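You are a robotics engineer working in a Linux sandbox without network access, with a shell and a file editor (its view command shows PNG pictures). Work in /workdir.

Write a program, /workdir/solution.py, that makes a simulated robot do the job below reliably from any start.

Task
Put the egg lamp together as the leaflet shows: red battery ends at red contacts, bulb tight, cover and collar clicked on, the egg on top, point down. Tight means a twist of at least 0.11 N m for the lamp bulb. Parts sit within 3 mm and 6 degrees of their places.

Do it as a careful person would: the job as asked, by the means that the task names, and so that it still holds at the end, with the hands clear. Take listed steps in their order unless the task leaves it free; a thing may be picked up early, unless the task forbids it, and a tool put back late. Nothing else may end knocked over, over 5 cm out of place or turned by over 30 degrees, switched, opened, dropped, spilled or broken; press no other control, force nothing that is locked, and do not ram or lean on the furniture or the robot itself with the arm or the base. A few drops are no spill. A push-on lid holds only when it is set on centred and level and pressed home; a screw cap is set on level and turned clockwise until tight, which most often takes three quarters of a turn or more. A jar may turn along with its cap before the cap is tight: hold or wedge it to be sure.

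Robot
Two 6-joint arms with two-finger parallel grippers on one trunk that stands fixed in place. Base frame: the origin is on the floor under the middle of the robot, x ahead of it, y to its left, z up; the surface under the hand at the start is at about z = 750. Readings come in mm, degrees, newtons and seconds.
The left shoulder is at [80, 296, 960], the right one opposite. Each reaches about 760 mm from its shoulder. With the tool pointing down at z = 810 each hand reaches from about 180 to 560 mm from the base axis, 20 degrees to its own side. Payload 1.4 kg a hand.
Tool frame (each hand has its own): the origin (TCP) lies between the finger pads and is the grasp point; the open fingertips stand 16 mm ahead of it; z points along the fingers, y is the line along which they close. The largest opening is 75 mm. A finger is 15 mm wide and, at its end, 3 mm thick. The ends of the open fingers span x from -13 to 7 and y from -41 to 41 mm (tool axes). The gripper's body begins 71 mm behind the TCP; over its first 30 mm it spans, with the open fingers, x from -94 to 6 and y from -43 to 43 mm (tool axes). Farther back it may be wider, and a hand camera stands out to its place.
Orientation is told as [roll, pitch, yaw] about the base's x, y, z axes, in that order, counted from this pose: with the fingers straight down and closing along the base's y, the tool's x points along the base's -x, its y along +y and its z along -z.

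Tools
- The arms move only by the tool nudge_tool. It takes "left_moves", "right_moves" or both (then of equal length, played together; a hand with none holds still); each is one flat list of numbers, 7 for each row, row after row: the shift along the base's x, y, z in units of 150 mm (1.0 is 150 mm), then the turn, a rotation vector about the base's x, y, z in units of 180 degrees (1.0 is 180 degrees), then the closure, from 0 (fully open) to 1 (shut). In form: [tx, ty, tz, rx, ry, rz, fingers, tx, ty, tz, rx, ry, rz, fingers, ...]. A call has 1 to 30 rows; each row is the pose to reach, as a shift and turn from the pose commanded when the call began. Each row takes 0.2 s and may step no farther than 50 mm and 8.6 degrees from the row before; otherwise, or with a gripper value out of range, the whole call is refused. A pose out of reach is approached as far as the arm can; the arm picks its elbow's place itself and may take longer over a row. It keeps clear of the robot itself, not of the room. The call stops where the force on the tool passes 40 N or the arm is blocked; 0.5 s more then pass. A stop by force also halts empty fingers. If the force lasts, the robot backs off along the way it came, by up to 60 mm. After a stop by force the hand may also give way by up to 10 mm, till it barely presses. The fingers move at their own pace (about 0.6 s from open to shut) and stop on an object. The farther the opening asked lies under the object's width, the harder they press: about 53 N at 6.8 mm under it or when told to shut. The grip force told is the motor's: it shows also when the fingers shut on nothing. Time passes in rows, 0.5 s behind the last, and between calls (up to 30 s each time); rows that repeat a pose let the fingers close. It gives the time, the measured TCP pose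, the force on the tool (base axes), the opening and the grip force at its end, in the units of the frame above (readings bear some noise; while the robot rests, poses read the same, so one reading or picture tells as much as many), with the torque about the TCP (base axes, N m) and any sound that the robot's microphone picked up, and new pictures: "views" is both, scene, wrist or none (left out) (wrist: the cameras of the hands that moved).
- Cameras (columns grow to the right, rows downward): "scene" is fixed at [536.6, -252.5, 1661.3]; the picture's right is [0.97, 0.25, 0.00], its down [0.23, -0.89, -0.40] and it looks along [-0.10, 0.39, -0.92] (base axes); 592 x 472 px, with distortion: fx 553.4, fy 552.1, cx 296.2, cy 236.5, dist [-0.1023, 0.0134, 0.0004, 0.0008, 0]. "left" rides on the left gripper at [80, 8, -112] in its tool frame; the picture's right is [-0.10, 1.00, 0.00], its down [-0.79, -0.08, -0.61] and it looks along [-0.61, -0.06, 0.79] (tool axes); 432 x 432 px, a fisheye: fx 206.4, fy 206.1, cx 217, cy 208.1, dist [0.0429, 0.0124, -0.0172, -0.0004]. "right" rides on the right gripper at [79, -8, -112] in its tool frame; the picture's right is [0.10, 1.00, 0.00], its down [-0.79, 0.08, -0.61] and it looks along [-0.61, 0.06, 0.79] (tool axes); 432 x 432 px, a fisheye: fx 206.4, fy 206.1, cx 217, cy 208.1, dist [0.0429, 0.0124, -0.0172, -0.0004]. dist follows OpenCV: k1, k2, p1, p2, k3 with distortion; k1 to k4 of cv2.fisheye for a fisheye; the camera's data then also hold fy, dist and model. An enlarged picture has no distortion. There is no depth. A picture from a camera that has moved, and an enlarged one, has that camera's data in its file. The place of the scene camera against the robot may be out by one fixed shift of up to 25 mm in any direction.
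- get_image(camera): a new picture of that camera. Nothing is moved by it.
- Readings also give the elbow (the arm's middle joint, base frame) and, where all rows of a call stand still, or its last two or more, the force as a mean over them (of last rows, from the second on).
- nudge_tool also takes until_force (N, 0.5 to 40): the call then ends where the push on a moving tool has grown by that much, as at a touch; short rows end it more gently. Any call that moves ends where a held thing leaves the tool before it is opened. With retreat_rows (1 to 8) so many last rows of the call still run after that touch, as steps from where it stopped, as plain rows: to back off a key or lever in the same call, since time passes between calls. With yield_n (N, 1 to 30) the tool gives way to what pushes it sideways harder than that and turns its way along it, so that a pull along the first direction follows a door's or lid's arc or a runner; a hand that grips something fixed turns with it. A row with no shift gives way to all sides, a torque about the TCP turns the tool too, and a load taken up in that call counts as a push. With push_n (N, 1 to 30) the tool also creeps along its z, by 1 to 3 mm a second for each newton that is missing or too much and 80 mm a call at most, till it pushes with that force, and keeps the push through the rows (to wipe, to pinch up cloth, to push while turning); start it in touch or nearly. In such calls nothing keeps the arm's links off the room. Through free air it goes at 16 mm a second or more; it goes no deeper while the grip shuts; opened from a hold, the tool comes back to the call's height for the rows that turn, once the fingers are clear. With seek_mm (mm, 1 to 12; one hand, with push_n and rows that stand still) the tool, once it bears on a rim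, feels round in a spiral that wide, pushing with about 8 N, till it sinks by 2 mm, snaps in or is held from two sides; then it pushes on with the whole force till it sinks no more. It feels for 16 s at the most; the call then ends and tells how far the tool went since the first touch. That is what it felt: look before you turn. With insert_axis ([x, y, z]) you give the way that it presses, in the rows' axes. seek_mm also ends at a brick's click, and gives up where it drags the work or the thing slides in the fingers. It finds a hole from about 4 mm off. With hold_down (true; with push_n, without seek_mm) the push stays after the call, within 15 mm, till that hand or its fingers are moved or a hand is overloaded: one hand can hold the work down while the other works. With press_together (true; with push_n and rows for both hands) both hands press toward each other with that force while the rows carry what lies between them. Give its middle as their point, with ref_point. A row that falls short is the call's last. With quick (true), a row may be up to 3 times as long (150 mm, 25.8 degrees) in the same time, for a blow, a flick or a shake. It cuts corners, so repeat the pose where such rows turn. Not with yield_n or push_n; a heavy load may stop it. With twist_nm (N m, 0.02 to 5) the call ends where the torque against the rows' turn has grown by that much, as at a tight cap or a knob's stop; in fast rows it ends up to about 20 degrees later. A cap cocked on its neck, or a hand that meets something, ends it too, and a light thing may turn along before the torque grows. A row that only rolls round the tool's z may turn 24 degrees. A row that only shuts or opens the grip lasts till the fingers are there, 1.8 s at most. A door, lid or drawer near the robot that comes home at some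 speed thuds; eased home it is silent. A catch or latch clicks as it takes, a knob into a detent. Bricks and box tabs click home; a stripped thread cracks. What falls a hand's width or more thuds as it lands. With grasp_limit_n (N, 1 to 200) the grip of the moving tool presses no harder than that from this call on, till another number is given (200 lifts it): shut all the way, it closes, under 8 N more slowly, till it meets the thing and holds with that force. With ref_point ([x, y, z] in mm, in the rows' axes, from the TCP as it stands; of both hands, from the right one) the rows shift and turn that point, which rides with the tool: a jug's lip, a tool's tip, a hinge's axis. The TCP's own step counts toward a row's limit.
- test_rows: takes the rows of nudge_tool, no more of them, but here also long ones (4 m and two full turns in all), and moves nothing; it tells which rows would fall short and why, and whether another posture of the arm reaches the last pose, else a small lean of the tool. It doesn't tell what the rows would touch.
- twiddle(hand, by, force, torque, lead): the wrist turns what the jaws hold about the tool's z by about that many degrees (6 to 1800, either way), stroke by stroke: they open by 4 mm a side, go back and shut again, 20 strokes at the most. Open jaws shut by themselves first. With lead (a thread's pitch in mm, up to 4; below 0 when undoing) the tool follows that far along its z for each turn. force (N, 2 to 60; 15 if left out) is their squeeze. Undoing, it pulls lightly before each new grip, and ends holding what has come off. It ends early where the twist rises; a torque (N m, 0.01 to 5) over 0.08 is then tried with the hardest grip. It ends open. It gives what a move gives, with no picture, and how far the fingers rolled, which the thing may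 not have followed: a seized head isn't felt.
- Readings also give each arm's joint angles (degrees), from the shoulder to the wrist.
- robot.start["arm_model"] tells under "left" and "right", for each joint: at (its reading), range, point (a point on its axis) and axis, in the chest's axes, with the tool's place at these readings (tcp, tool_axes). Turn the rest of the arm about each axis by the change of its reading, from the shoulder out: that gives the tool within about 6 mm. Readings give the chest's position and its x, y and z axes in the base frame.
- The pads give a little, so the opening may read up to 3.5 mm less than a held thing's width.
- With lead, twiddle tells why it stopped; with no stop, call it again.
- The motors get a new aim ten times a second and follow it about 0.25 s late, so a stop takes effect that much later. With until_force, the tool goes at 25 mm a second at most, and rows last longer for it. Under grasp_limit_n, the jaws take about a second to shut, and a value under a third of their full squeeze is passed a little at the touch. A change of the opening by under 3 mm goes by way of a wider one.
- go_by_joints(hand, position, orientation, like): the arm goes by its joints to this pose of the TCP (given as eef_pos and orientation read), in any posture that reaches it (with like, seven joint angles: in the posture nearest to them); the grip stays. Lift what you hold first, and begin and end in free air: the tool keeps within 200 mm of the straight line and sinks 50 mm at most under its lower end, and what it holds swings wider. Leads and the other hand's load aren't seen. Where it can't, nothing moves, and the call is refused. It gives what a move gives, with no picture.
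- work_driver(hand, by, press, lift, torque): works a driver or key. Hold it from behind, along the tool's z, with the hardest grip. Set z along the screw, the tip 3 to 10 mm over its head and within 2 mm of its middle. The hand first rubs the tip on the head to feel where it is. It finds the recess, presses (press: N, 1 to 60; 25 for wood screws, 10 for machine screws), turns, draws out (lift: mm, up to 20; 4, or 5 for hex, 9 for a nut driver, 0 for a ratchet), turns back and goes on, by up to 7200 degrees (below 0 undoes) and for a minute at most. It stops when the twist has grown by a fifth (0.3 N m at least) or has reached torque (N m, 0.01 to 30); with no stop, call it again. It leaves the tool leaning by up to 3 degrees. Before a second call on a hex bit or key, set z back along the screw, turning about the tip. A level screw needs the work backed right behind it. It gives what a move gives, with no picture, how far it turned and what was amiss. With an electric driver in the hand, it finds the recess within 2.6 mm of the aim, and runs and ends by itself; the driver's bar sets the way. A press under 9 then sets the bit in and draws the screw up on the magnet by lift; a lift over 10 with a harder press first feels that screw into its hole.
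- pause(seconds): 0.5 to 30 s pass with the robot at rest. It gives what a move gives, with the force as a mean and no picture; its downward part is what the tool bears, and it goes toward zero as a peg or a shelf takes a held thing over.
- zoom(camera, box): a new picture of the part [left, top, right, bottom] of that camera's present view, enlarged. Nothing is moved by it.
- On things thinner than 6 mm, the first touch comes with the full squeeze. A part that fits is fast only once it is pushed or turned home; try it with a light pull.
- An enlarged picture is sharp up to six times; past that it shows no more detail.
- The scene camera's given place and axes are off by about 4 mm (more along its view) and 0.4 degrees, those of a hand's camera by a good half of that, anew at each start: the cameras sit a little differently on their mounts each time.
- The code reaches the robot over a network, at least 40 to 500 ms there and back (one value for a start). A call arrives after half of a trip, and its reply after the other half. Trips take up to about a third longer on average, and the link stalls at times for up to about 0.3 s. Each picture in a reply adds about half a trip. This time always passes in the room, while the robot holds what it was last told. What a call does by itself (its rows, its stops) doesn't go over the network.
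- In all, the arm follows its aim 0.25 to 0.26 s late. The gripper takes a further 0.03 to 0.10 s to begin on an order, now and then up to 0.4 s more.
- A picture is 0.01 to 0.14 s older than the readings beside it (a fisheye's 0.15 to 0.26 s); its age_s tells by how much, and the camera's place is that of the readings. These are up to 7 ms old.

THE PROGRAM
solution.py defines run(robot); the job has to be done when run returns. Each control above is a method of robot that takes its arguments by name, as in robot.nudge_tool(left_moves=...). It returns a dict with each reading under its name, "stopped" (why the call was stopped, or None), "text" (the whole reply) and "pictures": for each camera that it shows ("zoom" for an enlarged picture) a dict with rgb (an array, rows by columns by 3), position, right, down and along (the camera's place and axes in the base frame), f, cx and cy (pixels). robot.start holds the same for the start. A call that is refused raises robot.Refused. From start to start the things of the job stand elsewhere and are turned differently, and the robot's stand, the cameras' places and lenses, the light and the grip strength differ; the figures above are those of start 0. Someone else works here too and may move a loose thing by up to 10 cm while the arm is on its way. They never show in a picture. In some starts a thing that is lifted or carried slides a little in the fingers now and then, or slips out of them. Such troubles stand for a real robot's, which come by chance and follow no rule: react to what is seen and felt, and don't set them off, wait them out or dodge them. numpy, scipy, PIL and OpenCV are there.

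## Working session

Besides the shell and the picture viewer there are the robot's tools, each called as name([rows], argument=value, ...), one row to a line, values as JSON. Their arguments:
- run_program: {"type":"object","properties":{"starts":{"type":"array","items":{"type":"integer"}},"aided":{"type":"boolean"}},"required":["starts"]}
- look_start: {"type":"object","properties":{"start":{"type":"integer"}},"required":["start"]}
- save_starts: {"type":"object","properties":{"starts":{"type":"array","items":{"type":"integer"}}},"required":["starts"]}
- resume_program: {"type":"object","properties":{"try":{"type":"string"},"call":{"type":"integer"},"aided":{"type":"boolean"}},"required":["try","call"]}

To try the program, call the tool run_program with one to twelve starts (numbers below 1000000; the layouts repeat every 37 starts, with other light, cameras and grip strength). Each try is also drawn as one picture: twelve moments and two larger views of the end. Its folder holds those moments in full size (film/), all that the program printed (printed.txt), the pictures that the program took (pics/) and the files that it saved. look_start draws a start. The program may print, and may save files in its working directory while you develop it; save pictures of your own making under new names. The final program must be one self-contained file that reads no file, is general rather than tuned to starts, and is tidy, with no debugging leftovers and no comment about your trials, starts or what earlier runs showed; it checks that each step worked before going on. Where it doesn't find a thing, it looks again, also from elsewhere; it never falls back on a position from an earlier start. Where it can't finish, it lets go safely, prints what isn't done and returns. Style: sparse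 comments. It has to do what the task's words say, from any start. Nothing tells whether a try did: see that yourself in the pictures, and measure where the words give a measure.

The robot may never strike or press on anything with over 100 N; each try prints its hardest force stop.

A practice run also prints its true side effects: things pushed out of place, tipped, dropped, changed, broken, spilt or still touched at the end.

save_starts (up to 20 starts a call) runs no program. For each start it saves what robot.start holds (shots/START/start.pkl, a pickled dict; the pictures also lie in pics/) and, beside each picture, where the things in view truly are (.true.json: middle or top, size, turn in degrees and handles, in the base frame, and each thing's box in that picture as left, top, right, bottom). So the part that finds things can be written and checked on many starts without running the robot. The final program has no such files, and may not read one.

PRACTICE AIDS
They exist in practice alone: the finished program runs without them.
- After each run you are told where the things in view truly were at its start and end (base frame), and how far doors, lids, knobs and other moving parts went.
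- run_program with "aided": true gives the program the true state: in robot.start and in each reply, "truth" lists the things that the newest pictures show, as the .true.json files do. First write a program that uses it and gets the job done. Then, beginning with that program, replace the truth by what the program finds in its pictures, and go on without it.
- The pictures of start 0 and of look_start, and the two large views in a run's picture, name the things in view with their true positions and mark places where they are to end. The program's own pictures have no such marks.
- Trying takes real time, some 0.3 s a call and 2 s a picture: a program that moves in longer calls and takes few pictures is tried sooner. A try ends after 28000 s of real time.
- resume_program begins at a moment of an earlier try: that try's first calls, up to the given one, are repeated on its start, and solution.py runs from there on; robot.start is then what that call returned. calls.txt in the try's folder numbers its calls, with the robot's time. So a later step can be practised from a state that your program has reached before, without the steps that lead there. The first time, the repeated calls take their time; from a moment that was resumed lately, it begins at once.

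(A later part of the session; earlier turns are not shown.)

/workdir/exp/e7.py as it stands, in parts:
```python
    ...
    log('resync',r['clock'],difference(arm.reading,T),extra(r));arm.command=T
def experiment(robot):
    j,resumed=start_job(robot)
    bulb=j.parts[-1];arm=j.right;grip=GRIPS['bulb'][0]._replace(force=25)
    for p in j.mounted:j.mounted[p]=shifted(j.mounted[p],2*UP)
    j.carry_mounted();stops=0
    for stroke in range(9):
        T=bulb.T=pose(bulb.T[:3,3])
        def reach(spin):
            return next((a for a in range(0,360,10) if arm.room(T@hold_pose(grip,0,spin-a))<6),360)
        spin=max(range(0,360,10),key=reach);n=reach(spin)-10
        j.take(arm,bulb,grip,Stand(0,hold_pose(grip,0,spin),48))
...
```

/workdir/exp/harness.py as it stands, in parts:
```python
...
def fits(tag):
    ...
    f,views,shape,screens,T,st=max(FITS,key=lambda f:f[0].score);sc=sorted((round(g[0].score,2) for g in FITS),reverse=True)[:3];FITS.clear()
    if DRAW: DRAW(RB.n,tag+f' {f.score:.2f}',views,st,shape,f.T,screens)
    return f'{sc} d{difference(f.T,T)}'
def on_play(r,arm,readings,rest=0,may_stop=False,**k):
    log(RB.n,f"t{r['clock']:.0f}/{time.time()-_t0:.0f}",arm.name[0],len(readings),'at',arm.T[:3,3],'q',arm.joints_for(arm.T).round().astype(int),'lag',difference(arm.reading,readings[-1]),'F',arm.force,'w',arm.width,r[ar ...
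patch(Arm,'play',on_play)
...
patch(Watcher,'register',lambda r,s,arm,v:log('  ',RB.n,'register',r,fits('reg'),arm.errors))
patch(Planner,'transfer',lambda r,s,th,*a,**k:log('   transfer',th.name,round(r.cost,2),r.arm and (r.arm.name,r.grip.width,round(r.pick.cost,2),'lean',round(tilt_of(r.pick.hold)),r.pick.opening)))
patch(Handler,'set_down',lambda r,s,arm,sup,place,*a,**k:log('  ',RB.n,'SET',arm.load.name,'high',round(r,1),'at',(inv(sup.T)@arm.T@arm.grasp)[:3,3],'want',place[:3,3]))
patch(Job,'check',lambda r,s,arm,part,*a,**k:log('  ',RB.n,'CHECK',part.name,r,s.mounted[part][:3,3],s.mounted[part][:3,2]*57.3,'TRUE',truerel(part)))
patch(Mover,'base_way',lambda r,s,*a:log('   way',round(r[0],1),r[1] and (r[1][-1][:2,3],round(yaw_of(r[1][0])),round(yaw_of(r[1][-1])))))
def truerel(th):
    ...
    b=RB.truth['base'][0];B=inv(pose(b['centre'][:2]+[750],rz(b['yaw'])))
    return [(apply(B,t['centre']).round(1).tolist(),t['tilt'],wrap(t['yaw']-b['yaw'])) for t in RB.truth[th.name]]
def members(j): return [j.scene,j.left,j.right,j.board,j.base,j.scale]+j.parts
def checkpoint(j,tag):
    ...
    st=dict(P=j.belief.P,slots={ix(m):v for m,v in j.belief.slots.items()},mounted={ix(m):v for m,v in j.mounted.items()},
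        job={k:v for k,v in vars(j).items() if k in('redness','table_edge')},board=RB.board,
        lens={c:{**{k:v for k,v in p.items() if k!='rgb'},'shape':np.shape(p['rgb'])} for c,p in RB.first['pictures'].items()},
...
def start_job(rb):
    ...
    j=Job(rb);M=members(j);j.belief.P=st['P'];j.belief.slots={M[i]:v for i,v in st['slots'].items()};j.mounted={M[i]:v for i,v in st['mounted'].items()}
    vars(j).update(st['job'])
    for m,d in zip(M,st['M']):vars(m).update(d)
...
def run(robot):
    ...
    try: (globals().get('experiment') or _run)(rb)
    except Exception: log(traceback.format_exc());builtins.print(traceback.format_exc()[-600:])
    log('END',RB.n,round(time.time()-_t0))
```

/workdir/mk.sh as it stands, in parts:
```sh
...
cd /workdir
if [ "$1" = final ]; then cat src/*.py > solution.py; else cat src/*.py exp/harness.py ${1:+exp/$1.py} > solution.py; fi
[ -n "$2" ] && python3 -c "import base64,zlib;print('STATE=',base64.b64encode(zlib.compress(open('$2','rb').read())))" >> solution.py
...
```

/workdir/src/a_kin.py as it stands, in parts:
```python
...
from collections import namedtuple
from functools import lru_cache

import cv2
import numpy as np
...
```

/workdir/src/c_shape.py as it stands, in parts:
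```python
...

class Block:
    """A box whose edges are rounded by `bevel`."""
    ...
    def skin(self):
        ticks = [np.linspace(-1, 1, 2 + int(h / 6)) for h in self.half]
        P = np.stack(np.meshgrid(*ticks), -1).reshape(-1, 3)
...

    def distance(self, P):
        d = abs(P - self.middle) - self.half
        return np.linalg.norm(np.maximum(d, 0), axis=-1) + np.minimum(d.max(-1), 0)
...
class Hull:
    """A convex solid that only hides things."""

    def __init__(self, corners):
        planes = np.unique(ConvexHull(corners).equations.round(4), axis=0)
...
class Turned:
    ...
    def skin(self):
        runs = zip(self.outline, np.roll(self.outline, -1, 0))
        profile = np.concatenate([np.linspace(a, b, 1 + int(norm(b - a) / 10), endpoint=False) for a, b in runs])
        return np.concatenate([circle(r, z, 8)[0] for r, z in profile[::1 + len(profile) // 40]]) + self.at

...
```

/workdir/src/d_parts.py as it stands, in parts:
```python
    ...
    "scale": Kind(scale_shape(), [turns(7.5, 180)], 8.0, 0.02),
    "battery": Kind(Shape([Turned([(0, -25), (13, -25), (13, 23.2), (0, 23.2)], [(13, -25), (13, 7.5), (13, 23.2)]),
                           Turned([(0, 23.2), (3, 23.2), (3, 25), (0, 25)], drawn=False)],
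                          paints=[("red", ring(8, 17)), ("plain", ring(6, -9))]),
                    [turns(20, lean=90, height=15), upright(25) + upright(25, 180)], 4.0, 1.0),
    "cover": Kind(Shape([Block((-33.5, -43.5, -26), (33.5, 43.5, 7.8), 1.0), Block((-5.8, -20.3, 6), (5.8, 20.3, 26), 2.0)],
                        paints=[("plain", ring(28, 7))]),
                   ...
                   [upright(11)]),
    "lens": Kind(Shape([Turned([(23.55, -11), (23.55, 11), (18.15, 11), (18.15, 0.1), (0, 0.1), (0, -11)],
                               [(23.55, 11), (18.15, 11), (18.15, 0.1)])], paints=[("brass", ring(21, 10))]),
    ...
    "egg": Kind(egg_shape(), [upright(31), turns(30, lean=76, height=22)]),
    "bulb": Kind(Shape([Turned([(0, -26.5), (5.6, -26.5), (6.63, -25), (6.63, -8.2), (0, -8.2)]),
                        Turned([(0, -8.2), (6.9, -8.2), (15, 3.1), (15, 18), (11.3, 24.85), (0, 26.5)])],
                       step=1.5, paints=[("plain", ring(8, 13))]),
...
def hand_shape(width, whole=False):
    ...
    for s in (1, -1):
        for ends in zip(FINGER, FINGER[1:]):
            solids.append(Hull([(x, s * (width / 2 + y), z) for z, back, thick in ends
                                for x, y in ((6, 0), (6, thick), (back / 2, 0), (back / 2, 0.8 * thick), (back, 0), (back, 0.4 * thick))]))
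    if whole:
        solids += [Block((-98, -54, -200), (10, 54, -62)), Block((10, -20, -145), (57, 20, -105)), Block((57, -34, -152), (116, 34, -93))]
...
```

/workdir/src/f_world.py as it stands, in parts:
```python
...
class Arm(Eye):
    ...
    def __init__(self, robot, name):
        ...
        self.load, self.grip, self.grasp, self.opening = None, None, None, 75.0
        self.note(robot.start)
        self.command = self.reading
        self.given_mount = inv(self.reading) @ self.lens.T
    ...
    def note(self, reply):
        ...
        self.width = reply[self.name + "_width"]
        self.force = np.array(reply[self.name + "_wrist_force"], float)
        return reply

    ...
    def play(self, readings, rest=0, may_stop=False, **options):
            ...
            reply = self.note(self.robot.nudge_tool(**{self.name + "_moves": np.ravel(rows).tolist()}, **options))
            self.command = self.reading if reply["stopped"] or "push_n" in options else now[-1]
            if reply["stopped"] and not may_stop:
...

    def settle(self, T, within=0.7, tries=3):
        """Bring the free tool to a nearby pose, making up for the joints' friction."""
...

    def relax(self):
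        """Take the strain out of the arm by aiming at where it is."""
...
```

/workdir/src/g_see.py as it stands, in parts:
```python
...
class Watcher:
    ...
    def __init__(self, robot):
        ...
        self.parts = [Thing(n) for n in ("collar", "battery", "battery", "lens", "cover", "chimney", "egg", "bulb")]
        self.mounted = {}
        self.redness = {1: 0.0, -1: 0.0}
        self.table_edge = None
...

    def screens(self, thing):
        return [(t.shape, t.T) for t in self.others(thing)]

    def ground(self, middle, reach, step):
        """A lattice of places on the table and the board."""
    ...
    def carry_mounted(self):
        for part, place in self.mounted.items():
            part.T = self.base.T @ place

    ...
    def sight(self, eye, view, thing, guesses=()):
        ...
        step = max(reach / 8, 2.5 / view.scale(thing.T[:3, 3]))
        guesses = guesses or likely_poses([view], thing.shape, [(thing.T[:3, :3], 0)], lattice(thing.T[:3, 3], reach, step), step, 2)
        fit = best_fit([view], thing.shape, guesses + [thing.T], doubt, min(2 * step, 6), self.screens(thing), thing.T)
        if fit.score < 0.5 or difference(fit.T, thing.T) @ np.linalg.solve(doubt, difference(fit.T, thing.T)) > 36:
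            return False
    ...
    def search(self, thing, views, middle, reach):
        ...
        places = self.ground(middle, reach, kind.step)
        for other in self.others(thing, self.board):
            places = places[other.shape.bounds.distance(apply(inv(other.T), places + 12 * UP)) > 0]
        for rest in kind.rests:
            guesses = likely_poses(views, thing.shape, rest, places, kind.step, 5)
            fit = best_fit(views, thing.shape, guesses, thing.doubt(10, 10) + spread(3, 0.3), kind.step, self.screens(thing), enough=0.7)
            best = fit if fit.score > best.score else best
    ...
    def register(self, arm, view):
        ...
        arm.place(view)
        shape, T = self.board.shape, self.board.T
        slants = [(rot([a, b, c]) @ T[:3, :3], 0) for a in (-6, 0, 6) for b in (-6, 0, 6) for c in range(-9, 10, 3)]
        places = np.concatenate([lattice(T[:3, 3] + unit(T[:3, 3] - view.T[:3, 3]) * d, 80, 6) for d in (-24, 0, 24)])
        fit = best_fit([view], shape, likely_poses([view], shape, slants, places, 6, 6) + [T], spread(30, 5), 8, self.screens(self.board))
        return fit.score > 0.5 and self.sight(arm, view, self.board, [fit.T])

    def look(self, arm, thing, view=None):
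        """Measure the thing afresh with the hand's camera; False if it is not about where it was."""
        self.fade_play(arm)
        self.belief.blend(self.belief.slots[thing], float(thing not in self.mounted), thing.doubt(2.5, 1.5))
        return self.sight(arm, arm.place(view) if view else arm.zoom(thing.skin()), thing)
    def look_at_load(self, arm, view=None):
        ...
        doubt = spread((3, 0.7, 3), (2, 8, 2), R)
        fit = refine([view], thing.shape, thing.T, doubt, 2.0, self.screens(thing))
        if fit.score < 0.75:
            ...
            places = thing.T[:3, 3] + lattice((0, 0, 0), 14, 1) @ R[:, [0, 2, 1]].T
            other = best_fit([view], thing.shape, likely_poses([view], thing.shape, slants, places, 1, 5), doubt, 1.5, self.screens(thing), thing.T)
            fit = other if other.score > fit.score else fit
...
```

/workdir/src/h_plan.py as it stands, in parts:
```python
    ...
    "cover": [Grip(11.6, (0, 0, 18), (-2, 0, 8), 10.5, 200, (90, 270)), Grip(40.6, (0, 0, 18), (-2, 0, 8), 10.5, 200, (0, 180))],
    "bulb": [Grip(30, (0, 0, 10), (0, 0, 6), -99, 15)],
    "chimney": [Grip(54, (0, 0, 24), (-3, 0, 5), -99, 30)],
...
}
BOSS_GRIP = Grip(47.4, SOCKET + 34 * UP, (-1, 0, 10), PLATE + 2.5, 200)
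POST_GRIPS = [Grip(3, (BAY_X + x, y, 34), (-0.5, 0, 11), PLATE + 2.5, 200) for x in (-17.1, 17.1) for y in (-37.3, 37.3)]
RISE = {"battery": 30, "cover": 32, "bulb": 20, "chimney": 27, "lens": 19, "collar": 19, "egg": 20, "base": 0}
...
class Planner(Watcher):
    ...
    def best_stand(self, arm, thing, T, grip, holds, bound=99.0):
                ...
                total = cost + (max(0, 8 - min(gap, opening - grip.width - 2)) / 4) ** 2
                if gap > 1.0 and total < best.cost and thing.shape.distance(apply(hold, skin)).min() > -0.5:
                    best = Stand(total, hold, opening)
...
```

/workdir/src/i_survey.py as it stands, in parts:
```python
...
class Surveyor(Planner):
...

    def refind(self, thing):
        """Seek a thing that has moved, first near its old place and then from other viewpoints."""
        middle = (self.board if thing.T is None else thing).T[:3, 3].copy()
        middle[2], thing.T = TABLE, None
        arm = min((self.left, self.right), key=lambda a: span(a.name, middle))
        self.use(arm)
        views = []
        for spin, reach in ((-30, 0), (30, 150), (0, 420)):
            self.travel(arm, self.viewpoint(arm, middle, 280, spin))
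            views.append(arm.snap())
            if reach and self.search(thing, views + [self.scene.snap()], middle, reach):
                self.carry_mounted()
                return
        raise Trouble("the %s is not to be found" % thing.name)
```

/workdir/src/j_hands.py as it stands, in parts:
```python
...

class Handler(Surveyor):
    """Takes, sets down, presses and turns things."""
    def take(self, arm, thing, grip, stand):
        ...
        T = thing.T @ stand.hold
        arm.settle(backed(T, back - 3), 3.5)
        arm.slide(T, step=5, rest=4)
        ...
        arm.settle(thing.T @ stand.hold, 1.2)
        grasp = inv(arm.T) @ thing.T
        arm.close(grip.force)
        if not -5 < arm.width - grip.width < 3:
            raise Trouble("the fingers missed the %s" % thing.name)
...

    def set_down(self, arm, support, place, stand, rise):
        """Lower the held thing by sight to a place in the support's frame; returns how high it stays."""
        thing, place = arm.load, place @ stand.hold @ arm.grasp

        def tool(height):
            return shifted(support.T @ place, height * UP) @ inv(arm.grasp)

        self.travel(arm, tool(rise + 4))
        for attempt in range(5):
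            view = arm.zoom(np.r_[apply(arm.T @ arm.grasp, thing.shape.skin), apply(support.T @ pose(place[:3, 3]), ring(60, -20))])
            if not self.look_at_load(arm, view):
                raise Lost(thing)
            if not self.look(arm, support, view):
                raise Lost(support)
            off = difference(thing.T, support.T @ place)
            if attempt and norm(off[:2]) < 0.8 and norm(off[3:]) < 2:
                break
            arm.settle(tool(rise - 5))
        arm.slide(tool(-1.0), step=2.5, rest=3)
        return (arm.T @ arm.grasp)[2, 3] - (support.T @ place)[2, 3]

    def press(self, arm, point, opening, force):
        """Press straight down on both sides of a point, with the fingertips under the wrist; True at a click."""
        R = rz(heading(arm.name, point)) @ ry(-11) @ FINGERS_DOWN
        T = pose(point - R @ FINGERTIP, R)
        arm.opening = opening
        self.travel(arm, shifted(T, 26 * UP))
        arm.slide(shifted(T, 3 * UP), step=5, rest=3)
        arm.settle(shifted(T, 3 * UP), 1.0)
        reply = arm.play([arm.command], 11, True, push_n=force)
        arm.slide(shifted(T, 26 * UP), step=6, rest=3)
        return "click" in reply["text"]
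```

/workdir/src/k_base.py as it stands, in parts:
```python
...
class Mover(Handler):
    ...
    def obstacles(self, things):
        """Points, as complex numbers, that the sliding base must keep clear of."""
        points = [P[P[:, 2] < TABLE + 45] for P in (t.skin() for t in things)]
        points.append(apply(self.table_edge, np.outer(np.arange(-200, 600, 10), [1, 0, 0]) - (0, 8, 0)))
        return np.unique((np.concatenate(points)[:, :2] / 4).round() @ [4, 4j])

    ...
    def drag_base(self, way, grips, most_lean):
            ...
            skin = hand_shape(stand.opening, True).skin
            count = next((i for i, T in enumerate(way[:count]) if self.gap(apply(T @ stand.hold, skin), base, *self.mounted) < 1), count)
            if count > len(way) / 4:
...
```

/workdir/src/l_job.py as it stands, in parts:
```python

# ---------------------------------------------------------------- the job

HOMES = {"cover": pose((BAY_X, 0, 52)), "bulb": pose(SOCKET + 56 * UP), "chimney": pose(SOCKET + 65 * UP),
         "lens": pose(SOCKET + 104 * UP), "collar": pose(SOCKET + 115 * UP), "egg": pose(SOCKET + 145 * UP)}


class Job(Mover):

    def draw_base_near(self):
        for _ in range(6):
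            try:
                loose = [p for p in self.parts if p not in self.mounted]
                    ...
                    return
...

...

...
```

```bash
cd /workdir && python3 - <<'E'
def edit(p,*pairs):
    s=open(p).read()
    for a,b in pairs:
        if isinstance(a,tuple):
            i=s.index(a[0]);j=s.index(a[1],i) if a[1] else len(s);s=s[:i]+b+s[j:]
        else:
            assert a in s,(p,a);s=s.replace(a,b)
    open(p,'w').write(s)
import inspect
open('ed.py','w').write('''def edit(p,*pairs):
    s=open(p).read()
    for a,b in pairs:
        if isinstance(a,tuple):
            i=s.index(a[0]);j=s.index(a[1],i) if a[1] else len(s);s=s[:i]+b+s[j:]
        else:
            assert a in s,(p,a);s=s.replace(a,b)
    open(p,'w').write(s)
''')
edit('src/a_kin.py',("from functools import lru_cache\n","from functools import lru_cache\nfrom itertools import product\n"))
edit('src/c_shape.py',
("int(h / 6)","int(h / 7)"),
(("    def __init__(self, corners):","    def distance(self, P):\n        return (P @ self.normals.T"),'''    def __init__(self, one_end, other_end, pitch):
        planes = np.unique(ConvexHull(one_end + other_end).equations.round(4), axis=0)
        self.ends, self.pitch = np.array([one_end, other_end], float), pitch
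        self.normals, self.offsets = planes[:, :3], planes[:, 3]

    def skin(self):
        slices = np.linspace(*self.ends, 2 + int(norm(self.ends[1, 0] - self.ends[0, 0]) / self.pitch))
        return np.concatenate([around(corners, self.pitch) for corners in slices])

'''),
('"""A convex solid that only hides things."""','"""A convex solid between two polygons, whose edges are not drawn."""'),
("class Block:",'''def around(corners, pitch):
    sides = zip(corners, np.roll(corners, -1, 0))
    return np.concatenate([np.linspace(a, b, 1 + int(norm(b - a) / pitch), endpoint=False) for a, b in sides])


class Block:'''),
(("        runs = zip(self.outline, np.roll","        return np.concatenate([circle(r, z, 8)"),"        profile = around(self.outline, 10)\n"))
open('src/c_shape.py','a').write('''

class Assembly:
    """Shapes, each with its pose, that are seen as one."""

    def __init__(self, members):
        self.members, self.paints = members, members[0][0].paints

    def edges(self, eye, coarser=1.0):
        runs = []
        for shape, T in self.members:
            P, tangent = shape.edges(apply(inv(T), eye), coarser)
            run = np.c_[apply(T, P), tangent @ T[:3, :3].T]
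            for other, place in self.members:
                if place is not T:
                    run = run[~other.hides(apply(inv(place), run[:, :3]), apply(inv(place), eye))]
            runs.append(run)
        return np.hsplit(np.concatenate(runs), 2)
''')
edit('src/d_parts.py',
("Turned([(0, -25), (13, -25), (13, 23.2), (0, 23.2)], [(13, -25), (13, 7.5), (13, 23.2)])","Turned([(0, -25), (12.3, -25), (13, -24.1), (13, 22.8), (0, 22.8)], [(12.3, -25), (13, 8), (13, 22.8)])"),
("(0, 23.2), (3, 23.2)","(0, 22.8), (3, 22.8)"),
("23.55","23.5"),("18.15","18.2"),("0.1), (0, 0.1)","0.5), (0, 0.5)"),("(18.2, 0.1)","(18.2, 0.5)"),
("(33.5, 43.5, 7.8), 1.0), Block((-5.8, -20.3, 6), (5.8, 20.3, 26)","(33.4, 43.5, 7.3), 1.0), Block((-6, -21.5, 6), (6, 21.5, 26)"),("(-33.5, -43.5","(-33.4, -43.5"),
("(5.6, -26.5), (6.63, -25), (6.63, -8.2), (0, -8.2)","(5.6, -26.5), (6.5, -25), (6.5, -8.5), (0, -8.5)"),
("(0, -8.2), (6.9, -8.2), (15, 3.1), (15, 18), (11.3, 24.85)","(0, -8.5), (7.6, -8.5), (15, 1.5), (15, 16.5), (11, 23.5)"),
("        for ends in zip(FINGER, FINGER[1:]):\n","        slices = [[(x, s * (width / 2 + y), z) for x, y in ((6, 0), (6, thick), (back / 2, 0.8 * thick), (back, 0.4 * thick), (back, 0))]\n                  for z, back, thick in FINGER]\n"),
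(("            solids.append(Hull(","    if whole:"),"        solids += map(Hull, slices, slices[1:], (3, 9, 14))\n"))
edit('src/f_world.py',
(("    def settle(self","    def relax"),'''    def realign(self):
        """After a stop the commanded pose is not known well: in free air, set it anew."""
        angles = Rotation.from_matrix(self.reading[:3, :3] @ FINGERS_DOWN).as_euler("xyz", degrees=True)
        self.command = self.reading
        try:
            self.note(self.robot.go_by_joints(hand=self.name, position=self.command[:3, 3].tolist(), orientation=angles.tolist(),
                                              like=np.insert(inverse(self.name, self.command), 2, 0).tolist()))
        except self.robot.Refused:
            pass

'''),
(' or "push_n" in options',''),
('''        self.force = np.array(reply[self.name + "_wrist_force"], float)
''','''        self.heard += reply["text"].partition("heard:")[2].partition("\\n")[0]
'''),
("        self.note(robot.start)\n","        self.heard = \"\"\n        self.note(robot.start)\n"),
("38, 125","38, 135"))
edit('src/g_see.py',
("        self.mounted = {}\n","        self.mounted, self.fixed = {}, []\n"),
(("    def screens(self","    def ground("),'''    def looks_of(self, thing):
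        """The shape to seek for a thing, and the screens that may hide it."""
        own = self.fixed if thing is self.base else []
        shape = Assembly([(thing.shape, pose())] + [(part.shape, self.mounted[part]) for part in own])
        return shape, [(t.shape, t.T) for t in self.others(thing, *own)]

'''),
(("        guesses = guesses or likely_poses","        if fit.score < 0.5 or"),'''        leans = product(*([0] if sd < 3.5 else [-1.5 * sd, 0, 1.5 * sd] for sd in np.sqrt(doubt.diagonal()[3:])))
        slants = [(rot(lean) @ thing.T[:3, :3], 0) for lean in leans]
        shape, screens = self.looks_of(thing)
        guesses = guesses or likely_poses([view], shape, slants, lattice(thing.T[:3, 3], reach, step), step, 3)
        fit = best_fit([view], shape, guesses + [thing.T], doubt, min(2 * step, 6), screens, thing.T, 0.88)
'''),
("        for other in self.others(thing, self.board):","        shape, screens = self.looks_of(thing)\n        for other in self.others(thing, self.board, *self.mounted):"),
("likely_poses(views, thing.shape, rest,","likely_poses(views, shape, rest,"),
("best_fit(views, thing.shape, guesses, thing.doubt(10, 10) + spread(3, 0.3), kind.step, self.screens(thing), enough=0.7)","best_fit(views, shape, guesses, thing.doubt(10, 10) + spread(3, 0.3), kind.step, screens, enough=0.7)"),
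("        shape, T = self.board.shape, self.board.T\n","        (shape, screens), T = self.looks_of(self.board), self.board.T\n"),
("8, self.screens(self.board))","8, screens)"),
("        fit = refine([view], thing.shape, thing.T, doubt, 2.0, self.screens(thing))","        screens = self.looks_of(thing)[1]\n        fit = refine([view], thing.shape, thing.T, doubt, 2.0, screens)"),
("1.5, self.screens(thing), thing.T)","1.5, screens, thing.T)"),
("            part.T = self.base.T @ place","            part.T = None if self.base.T is None else self.base.T @ place"),
("    def look(self, arm, thing, view=None):","    def look(self, arm, thing, view=None, shift=2.5, turn=1.5):"),
("thing.doubt(2.5, 1.5))","thing.doubt(shift, turn))"))
edit('src/h_plan.py',
(("BOSS_GRIP = ","RISE = "),'''BOSS_GRIP = Grip(47, SOCKET + 36 * UP, (-1, 0, 10), PLATE + 3, 200)
TAB_GRIPS = [Grip(width, (BAY_X + x, y, 45), (-0.5, 0, 10), 38, 200, [a + half for a in spins for half in (0, 180)])
             for width, spins in ((14, range(-30, 31, 10)), (2, (80, 90, 100))) for x in (-27.8, 27.8) for y in (-BAY_Y, BAY_Y)]
'''),
(".min() > -0.5:",".min() > 2:"),("if gap > 1.0 and","if gap > 1.5 and"),
('"bulb": [Grip(30, (0, 0, 10), (0, 0, 6), -99, 15)]','"bulb": [Grip(30, (0, 0, 9), (0, 0, 6), -99, 25)]'))
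edit('src/i_survey.py',(("    def refind(",None),'''    def refind(self, thing):
        """Seek a thing that has moved, first near its old place and then farther off, from more viewpoints."""
        middle = np.r_[(self.board if thing.T is None else thing).T[:2, 3], TABLE]
        arm = min((self.left, self.right), key=lambda a: span(a.name, middle) + 100 * bool(a.load))
        self.use(arm)
        views = []
        for spin, distance, reach in ((-30, 280, 0), (30, 280, 150), (0, 350, 300), (None, None, 480)):
            if distance:
                self.travel(arm, self.viewpoint(arm, middle, distance, spin))
            else:
                self.park(arm)
            views.append((arm if distance else self.scene).snap())
            if reach and self.search(thing, views, middle, reach):
                self.mounted.pop(thing, None)
                self.carry_mounted()
                return
        raise Trouble("the %s is not to be found" % thing.name)

    def inspect(self, arm, part):
        """Measure how the part sits on the base."""
        view = arm.zoom(np.r_[part.skin(), self.base.skin()])
        if not self.look(arm, self.base, view):
            raise Lost(self.base)
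        if not self.look(arm, part, view, 4, 8):
            raise Lost(part)
'''))
edit('src/g_see.py',("            part.T = None if self.base.T is None else self.base.T @ place","            part.T = self.base.T @ place"))
edit('src/j_hands.py',
(("        arm.settle(backed(T, back - 3), 3.5)","        grasp = inv(arm.T)"),'''        arm.slide(*[backed(T, back - 3)] * 2, T, step=5, rest=3)
        if norm(arm.T[:3, 3] - T[:3, 3]) > 7:
            raise Trouble("the fingers do not get round the %s" % thing.name)
        if self.look(arm, thing) and norm((thing.T @ stand.hold - T)[:3, 3]) > 1:
            arm.slide(thing.T @ stand.hold, step=3, rest=2)
'''),
("        if not -5 < arm.width - grip.width < 3:","        if not max(0.8, grip.width - 5) < arm.width < grip.width + 3:"),
(("    def set_down(",None),'''    def set_down(self, arm, support, place, stand, rise):
        """Lower the held thing by sight to a place in the support's frame."""
        thing, place = arm.load, place @ stand.hold @ arm.grasp

        def tool(height):
            return shifted(support.T @ place, height * UP + aside) @ inv(arm.grasp)

        def measure():
            view = arm.zoom(np.r_[apply(arm.T @ arm.grasp, thing.shape.skin), support.skin()])
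            if not self.look_at_load(arm, view) and not self.look_at_load(arm):
                raise Lost(thing)
            if not self.look(arm, support, view) and support is self.base:
                raise Lost(support)

        def sinks_to(height):
            arm.slide(tool(height), step=3, rest=1)
            return arm.T[2, 3] - tool(max(height, 0))[2, 3] < 4

        aside = np.zeros(3)
        self.travel(arm, tool(rise + 4))
        for offset in (0, 1.2, -1.2):
            aside = offset * unit((arm.T - arm.camera())[:3, 3] * (1, 1, 0))
            for height in (rise - 3, rise - 5):
                measure()
                arm.slide(tool(height), step=4, rest=3)
            if sinks_to(rise - 15) and sinks_to(-2):
                return
            arm.slide(tool(rise + 4), step=5, rest=3)
        raise Trouble("the %s does not go into its place" % thing.name)

    def click_home(self, arm):
        """Press down, harder and harder, until a catch is heard."""
        start = arm.aim
        for depth in (4, 9, 15, 22):
            if clicked(arm):
                break
            arm.slide(shifted(start, -depth * UP), step=2, rest=1)
        return clicked(arm)

    def press(self, arm, part, top, opening):
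        """Press a part home on both sides of its middle, with the fingertips under the wrist."""
        self.use(arm)
        R = rz(heading(arm.name, part.T[:3, 3])) @ ry(-11) @ FINGERS_DOWN

        def tool(height):
            return pose(part.T[:3, 3] + (top + height) * UP - R @ FINGERTIP, R)

        arm.opening = opening
        self.travel(arm, tool(30))
        self.inspect(arm, part)
        arm.slide(tool(26), tool(0), step=5, rest=2)
        arm.heard = ""
        heard = self.click_home(arm)
        arm.slide(tool(30), step=6, rest=3)
        return heard

    def screw(self, arm, bulb):
        """Turn the bulb clockwise, stroke by stroke, until it has twice held against the twist."""
        grip = GRIPS["bulb"][0]
        for _ in range(9):
            self.mounted[bulb] = pose(SOCKET + UP * self.mounted[bulb][2, 3])
            self.carry_mounted()
            free = [arm.room(bulb.T @ hold_pose(grip, 0, -a)) > 8 for a in range(0, 360, 5)]
            sweeps = [5 * (free[i:] + free[:i] + [False]).index(False) - 5 for i in range(len(free))]
            sweep, stand = max(sweeps), Stand(0, hold_pose(grip, 0, -5 * np.argmax(sweeps)), 48)
            if sweep < 60:
                raise Trouble("the bulb is out of reach")
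            self.take(arm, bulb, grip, stand)
            tight = self.turn(arm, sweep - 20, 0.15) and self.turn(arm, 25, 0.25)
            self.release(arm, stand.opening)
            arm.realign()
            self.inspect(arm, bulb)
            if tight:
                return
        raise Trouble("the bulb does not come tight")

    def turn(self, arm, by, twist):
        """Turn the held bulb down its thread; True if the twist stopped it."""
        axis, start = pose((arm.aim @ arm.grasp)[:3, 3]), arm.aim
        way = [axis @ pose(-UP * a / 90, rz(-a)) @ inv(axis) @ start for a in np.linspace(0, by, 2 + by // 7)[1:]]
        return "torque" in (arm.slide(*way, step=12, may_stop=True, twist_nm=twist)["stopped"] or "")
'''),
("class Handler(",'''def clicked(arm):
    return "snap" in arm.heard or "click" in arm.heard


class Handler('''))
edit('src/k_base.py',
("        points = [P[P[:, 2] < TABLE + 45] for P in (t.skin() for t in things)]\n",
"        points = [P[P[:, 2] < TABLE + 45] for P in (t.skin() for t in things)]\n        points += [P + 18 * unit((P - t.T[:3, 3]) * (1, 1, 0)) for P, t in zip(points, things) if t in self.parts]\n"),
("POST_GRIPS","TAB_GRIPS"),
("base, *self.mounted) < 1), count)","base, *self.mounted) < min(1 + i, 8)), count)"))
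open('src/l_job.py','w').write('''

# ---------------------------------------------------------------- the job

HOMES = {"cover": pose((BAY_X, 0, 54)), "bulb": pose(SOCKET + 64 * UP), "chimney": pose(SOCKET + 67 * UP),
         "lens": pose(SOCKET + 106 * UP), "collar": pose(SOCKET + 117 * UP), "egg": pose(SOCKET + 145 * UP)}
BULB_TIGHT = pose(SOCKET + 57.7 * UP)
PRESSED_AT = {"cover": (7.3, 52), "collar": (11, 43)}


class Job(Mover):

    def draw_base_near(self):
        for _ in range(6):
            now = self.base_cost(apply(self.base.T, [SOCKET]), yaw_of(self.base.T))[0]
            if now < 1.5:
                return
            best, clear_way = self.base_way(self.others(self.base, *self.parts))
            if clear_way is None or now < self.base_cost(apply(clear_way[-1], [SOCKET]), yaw_of(clear_way[-1]))[0] * 1.3 + 1.5:
                return
            for arm in self.laden():
                self.lay_aside(arm, self.resting_places(arm.load))
            cost, way = self.base_way(self.others(self.base, *self.mounted))
            loose = [part for part in self.parts if part not in self.mounted]
            if cost > best + 2.5:
                self.move_aside(min(loose, key=lambda p: min(self.base.shape.bounds.distance(apply(inv(T), p.skin())).min() for T in clear_way)))
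            elif not self.drag_base(way, [BOSS_GRIP], 35):
                self.tow_base()

    def laden(self):
        return [arm for arm in (self.right, self.left) if arm.load]

    def resting_places(self, part):
        """Free places on the board, in its frame, where the part can be left for a while."""
        if part.name == "egg":
            R = (inv(self.board.T) @ part.T)[:3, :3]
            return [pose(EGG_RING + 39 * UP, rot(share * rotvec(swing(R[:, 2], UP))) @ R) for share in (1, 0.6, 0)]
        places = []
        for p in sorted(lattice((0, 0, BOARD_TOP), 170, 15), key=lambda p: span("right", apply(self.board.T, p))):
            if len(places) < 4 and abs(p[0]) < 85 and abs(p[1]) < 115 and all(norm(p[:2] - T[:2, 3]) > 25 for T in places):
                for R, height in part.kind.rests[0][::3]:
                    T = pose(p + height * UP, R)
                    skin = apply(self.board.T @ T, part.shape.skin)
                    if self.gap(skin[skin[:, 2] > TABLE + 21], part) > 12:
                        places.append(T)
        return places

    def lay_aside(self, arm, places):
        stands = [(self.leaving_stand(arm, self.board.T @ place), place) for place in places]
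        stands = [option for option in stands if option[0]]
        if not stands:
            raise Trouble("there is no place to leave the %s" % arm.load.name)
        stand, place = min(stands, key=lambda option: option[0].cost)
        self.set_down(arm, self.board, place, stand, 17)
        self.release(arm, stand.opening)

    def move_aside(self, part, goal=None, bound=90.0):
        """Move the part to the resting place from which the goal is best reached; False if that costs more than the bound."""
        options = []
        for place in self.resting_places(part):
            first = self.transfer(part, part.T, self.board.T @ place)
            then = 0 if goal is None or not first.arm else self.transfer(part, self.board.T @ place, goal).cost
            options.append((first.cost + then, first, place))
        cost, first, place = min(options, key=lambda option: option[0], default=(bound, None, None))
        if cost < bound:
            self.pick(part, first)
            self.lay_aside(first.arm, [place])
        return cost < bound

    def fetch(self, part, home):
        """Take the part up in a grip in which it can be left at its home; returns the arm and its stand there."""
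        for _ in range(5):
            for arm in self.laden():
                stand = arm.load is part and self.leaving_stand(arm, self.base.T @ home)
                if stand:
                    return arm, stand
                self.lay_aside(arm, self.resting_places(arm.load))
            direct = self.transfer(part, part.T, self.base.T @ home)
            if direct.cost < 4 or not self.move_aside(part, self.base.T @ home, direct.cost - 3):
                if not direct.arm:
                    break
                self.pick(part, direct)
        raise Trouble("no hand can bring the %s to its place" % part.name)

    def sits(self, part, home):
        """Whether the part was last seen in its place."""
        if part not in self.mounted:
            return False
        seen = self.mounted[part]
        off = seen[:3, 3] - home[:3, 3]
        lowest = -9 if part.name == "bulb" else -3.5
        return norm(off[:2]) < 3 and lowest < off[2] < 3.5 and angle(seen[:3, 2], home[:3, 2]) < 4.5

    def mount(self, part, home):
        fast = part.name not in PRESSED_AT
        if not self.sits(part, home):
            self.draw_base_near()
            arm, stand = self.fetch(part, home)
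            self.use(arm)
            arm.heard = ""
            self.set_down(arm, self.base, home, stand, RISE[part.name])
            fast = fast or self.click_home(arm)
            self.release(arm, stand.opening)
            self.mounted[part] = inv(self.base.T) @ part.T
            self.inspect(arm, part)
            if not self.sits(part, home):
                raise Trouble("the %s does not sit right" % part.name)
        if not fast and not self.press(self.right, part, *PRESSED_AT[part.name]):
            raise Trouble("the %s does not click" % part.name)
        if part.name == "bulb":
            home = BULB_TIGHT
            self.screw(self.right, part)
            if not self.sits(part, home):
                raise Trouble("the bulb sticks before it is home")
        self.mounted[part] = home
        self.fixed.append(part)

    def recover(self, trouble):
        """Free the hands of whatever they touch, and find what was lost."""
        lost = [trouble.thing] if isinstance(trouble, Lost) else []
        for arm in (self.right, self.left):
            arm.relax()
            if arm.load and (arm.load in lost + [self.base, *self.mounted] or arm.width < arm.grip.width - 6):
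                arm.load.T = levelled(arm.T @ arm.grasp) if arm.load is self.base else arm.T @ arm.grasp
                lost, arm.load = [arm.load], None
            if not arm.load and not arm.opening:
                arm.open(arm.width + 12)
            if self.gap(apply(arm.T, hand_shape(round(arm.width), True).skin), arm.load) < 8:
                arm.slide(shifted(arm.T, 30 * UP) if arm.load else backed(arm.T, 35), step=5, rest=2)
            arm.realign()
        for thing in lost:
            self.refind(thing)

    def steps(self):
        named = {part.name: part for part in self.parts}
        bays = [pose((BAY_X, bay * BAY_Y, 43), ry(math.copysign(90, red))) for bay, red in self.redness.items()]
        batteries = [part for part in self.parts if part.name == "battery"]
        return list(zip(batteries, bays)) + [(named[name], home) for name, home in HOMES.items()]

    def persist(self, action, *arguments):
        for attempts_left in range(5, -1, -1):
            try:
                return action(*arguments)
            except Trouble as trouble:
                if not attempts_left:
                    raise
                self.recover(trouble)

    def work(self):
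        self.survey()
        self.persist(self.draw_base_near)
        for part, home in self.steps():
            self.persist(self.mount, part, home)
''')
edit('exp/harness.py',
("    if DRAW: DRAW(","""    if DRAW is None and len(views)==1 and tag.split()[0] in('sight','load'):
        names={id(k.shape):n for n,k in KINDS.items()};J=RB.job;arm=min((J.left,J.right),key=lambda a:norm(a.camera()[:3,3]-st[0][0][:3,3]));mem=getattr(shape,'members',[(shape,0)])
        with open('fits.pkl','ab') as o:pickle.dump(dict(n=RB.n,tag=tag+f' {f.score:.2f}',name=names[id(mem[0][0])],members=[(names[id(s)],X) for s,X in mem[1:]],T=f.T,prior=T,cam=st[0][0],hand=(arm.width,st[0][1][0][1]) if st[0][1] else None,arm=arm.name,screens=[(names[id(s)],X) for s,X in screens]),o)
    if DRAW: DRAW("""),
("'F',arm.force,","'F',r[arm.name+'_wrist_force'],"),
("'high',round(r,1),",""),
("patch(Job,'check',","patch(Surveyor,'inspect',"),("'CHECK',part.name,r,","'CHECK',part.name,"),
("patch(Planner,'transfer',lambda r,s,th,*a,**k:log('   transfer',th.name,round(r.cost,2),r.arm and (r.arm.name,r.grip.width,round(r.pick.cost,2),'lean',round(tilt_of(r.pick.hold)),r.pick.opening)))",
"""def before(cls,name,g):
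    old=getattr(cls,name)
    def f(*a,**k):g(*a,**k);return old(*a,**k)
    setattr(cls,name,f)
before(Handler,'take',lambda s,arm,th,g,st:log('  ',RB.n,'TAKE',th.name,arm.name,g.width,'cost %.1f'%st.cost,'lean',round(tilt_of(st.hold)),'tilt',round(tilt_of(th.T@st.hold)),st.opening))
before(Job,'recover',lambda s,t:log('  ',RB.n,'TROUBLE',t))"""),
("builtins.print(traceback.format_exc()[-600:])","builtins.print(traceback.format_exc().split('\\n')[-2][:150])"),
("job={k:v","fixed=[ix(m) for m in j.fixed],job={k:v"),("    vars(j).update(st['job'])","    vars(j).update(st['job']);j.fixed=[M[i] for i in st['fixed']]"),
("for t in RB.truth[th.name]]","for t in RB.truth[th.name] if norm(apply(B,t['centre']))<200]"))
open('exp/e8.py','w').write('''def experiment(robot):
    j,resumed=start_job(robot)
    if not resumed: j.survey();checkpoint(j,'survey')
    j.persist(j.draw_base_near);checkpoint(j,'base')
    for part,home in j.steps():
        if part in j.fixed:continue
        j.persist(j.mount,part,home);checkpoint(j,part.name)
    j.park(j.right);j.park(j.left);j.scene.snap()
    for p in j.parts:log('FINAL',p.name,truerel(p))
''')
E
sed -i 's/,(j.right,j.left))/)/g; s/,(j.right,))/)/' t3.py; ./mk.sh e8; export OMP_NUM_THREADS=1; python3 t3.py 3 18 > tmp/o1.txt 2>&1 & python3 replay.py runs/009_start2 new:e8 30 xx; grep -vE "^[0-9]" tmp/out.txt | tail -22 | cut -c1-170; wait; cat tmp/o1.txt
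```

```text
stopped (29, 'nudge_tool')
   22 sight right board True [0.68, 0.68, 0.68] d[ 3.3 -0.2  0.5 -0.3  0.1 -0. ] |err [ 0. -0.  0.] tilt 0.0 true [408.0, 127.0, 765.0] t0 y-44.0
   22 register True nofit [ -1.2   0.9  -0.6  -2.1  -2.7   6.3 -27.5 -16.5   4.3  -1.2   0.4  -0.5   0.1   0.    0.1]
   22 sight right base True [0.77, 0.77] d[-0.1 -0.1 -0.3  0.   0.1 -0.2] |err [ 0.7 -0.1  0.5] tilt 0.0 true [540.0, -84.0, 774.0] t0 y56.0
   24 sight right board True [0.73, 0.73, 0.73] d[-2.2  0.4  1.  -0.4  0.3  0.5] |err [0. 0. 0.] tilt 0.0 true [408.0, 127.0, 765.0] t0 y-44.0
   24 register True nofit [ -1.3   0.8  -0.6  -2.1  -2.6   6.3 -27.9 -16.1   3.9   0.5  -0.4  -0.2   0.   -0.1  -0.2]
   24 sight right base True [0.84, 0.84] d[ 0.2  0.8 -0.9  0.1 -0.1  0.2] |err [0.6 0.  0.5] tilt 0.0 true [540.0, -84.0, 774.0] t0 y56.0
   24 edge [0.85] d[-2.3 -2.2 -2.8  0.   0.   0.5] -45.39551117911117 232.07155916961966
   24 search scale True [0.9] d[ 4.3  1.9  0.6 -0.1 -0.1 -0.4] |err [-0.9  1.7  0. ] tilt 0.0 true [742.0, -205.0, 759.0] t0 y-45.0
   24 search collar True [0.82] d[ 2.4  0.9  0.4  0.3  1.2 -8.5] |err [0.  0.4 0.4] tilt 1.2 true [471.0, 48.0, 769.0] t0 y115.0
   24 search battery True [0.78] d[ 1.3 -0.4  1.1 -0.1 -0.1 -4.3] |err [ 0.5 -0.4  0.1] tilt 89.9 true [269.0, 98.0, 774.0] t11 y-44.0
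   24 search battery True [0.76] d[-0.8 -1.4  1.4 -0.1 -0.1 -4.6] |err [ 0.1 -0.2  0.4] tilt 89.8 true [311.0, 141.0, 774.0] t11 y-44.0
   24 search lens True [0.75] d[-1.4 -0.2  1.  -1.5  0.3  4.1] |err [0.3 0.1 1. ] tilt 1.5 true [458.0, 163.0, 769.0] t0 y112.0
   24 search cover True [0.8] d[ 2.  -2.9  4.9 -5.6 -7.  -8.7] |err [ 0.3 -0.6  1.3] tilt 8.9 true [319.0, 224.0, 783.0] t9 y-129.0
   24 search chimney True [0.72] d[-2.  -1.1 -0.8 -1.5  0.9 -4.2] |err [-0.2 -1.1 -0.8] tilt 1.8 true [405.0, 287.0, 797.0] t0 y-91.0
   24 search egg True [0.74] d[-1.1  2.5  0.4 -0.9 -2.  -0.3] |err [0.3 0.3 0.4] tilt 2.2 true [383.0, -56.0, 789.0] t0 y161.0
   24 search bulb True [0.8] d[-0.1  1.4  0.8 -0.1 -0.   7.1] |err [0.6 0.1 1.3] tilt 0.1 true [372.0, 28.0, 784.0] t0 y149.0
CHECKPOINT survey 24
   way 5.8 (array([ 474.9, -139.5]), 55, 130)
   way 6.7 (array([ 484.9, -149.5]), 55, 130)
   24 TAKE base right 47 cost 0.7 lean 25 tilt 25 65
   26 sight right base True [0.78, 0.78, 0.58] d[ 1.7 -0.9 -1.5  0.1 -0.3 -0.2] |err [ 1.8 -0.4  0.5] tilt 0.0 true [540.0, -84.0, 774.0] t0 y56.0
   27 TROUBLE the fingers do not get round the base
3 cost 9.4 6.2 from [658. -38.] -144 to [ 468. -106.] 141 sock 612 435 t1
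Traceback (most recent call last):
  File "/workdir/t3.py", line 31, in <module>
    t0=time.time();t=j.transfer(p,p.T,j.base.T@home);o=f'{p.name} {show(t)}'
                     ~~~~~~~~~~^^^^^^^^^^^^^^^^^^^^^
TypeError: Planner.transfer() missing 1 required positional argument: 'arms'
```

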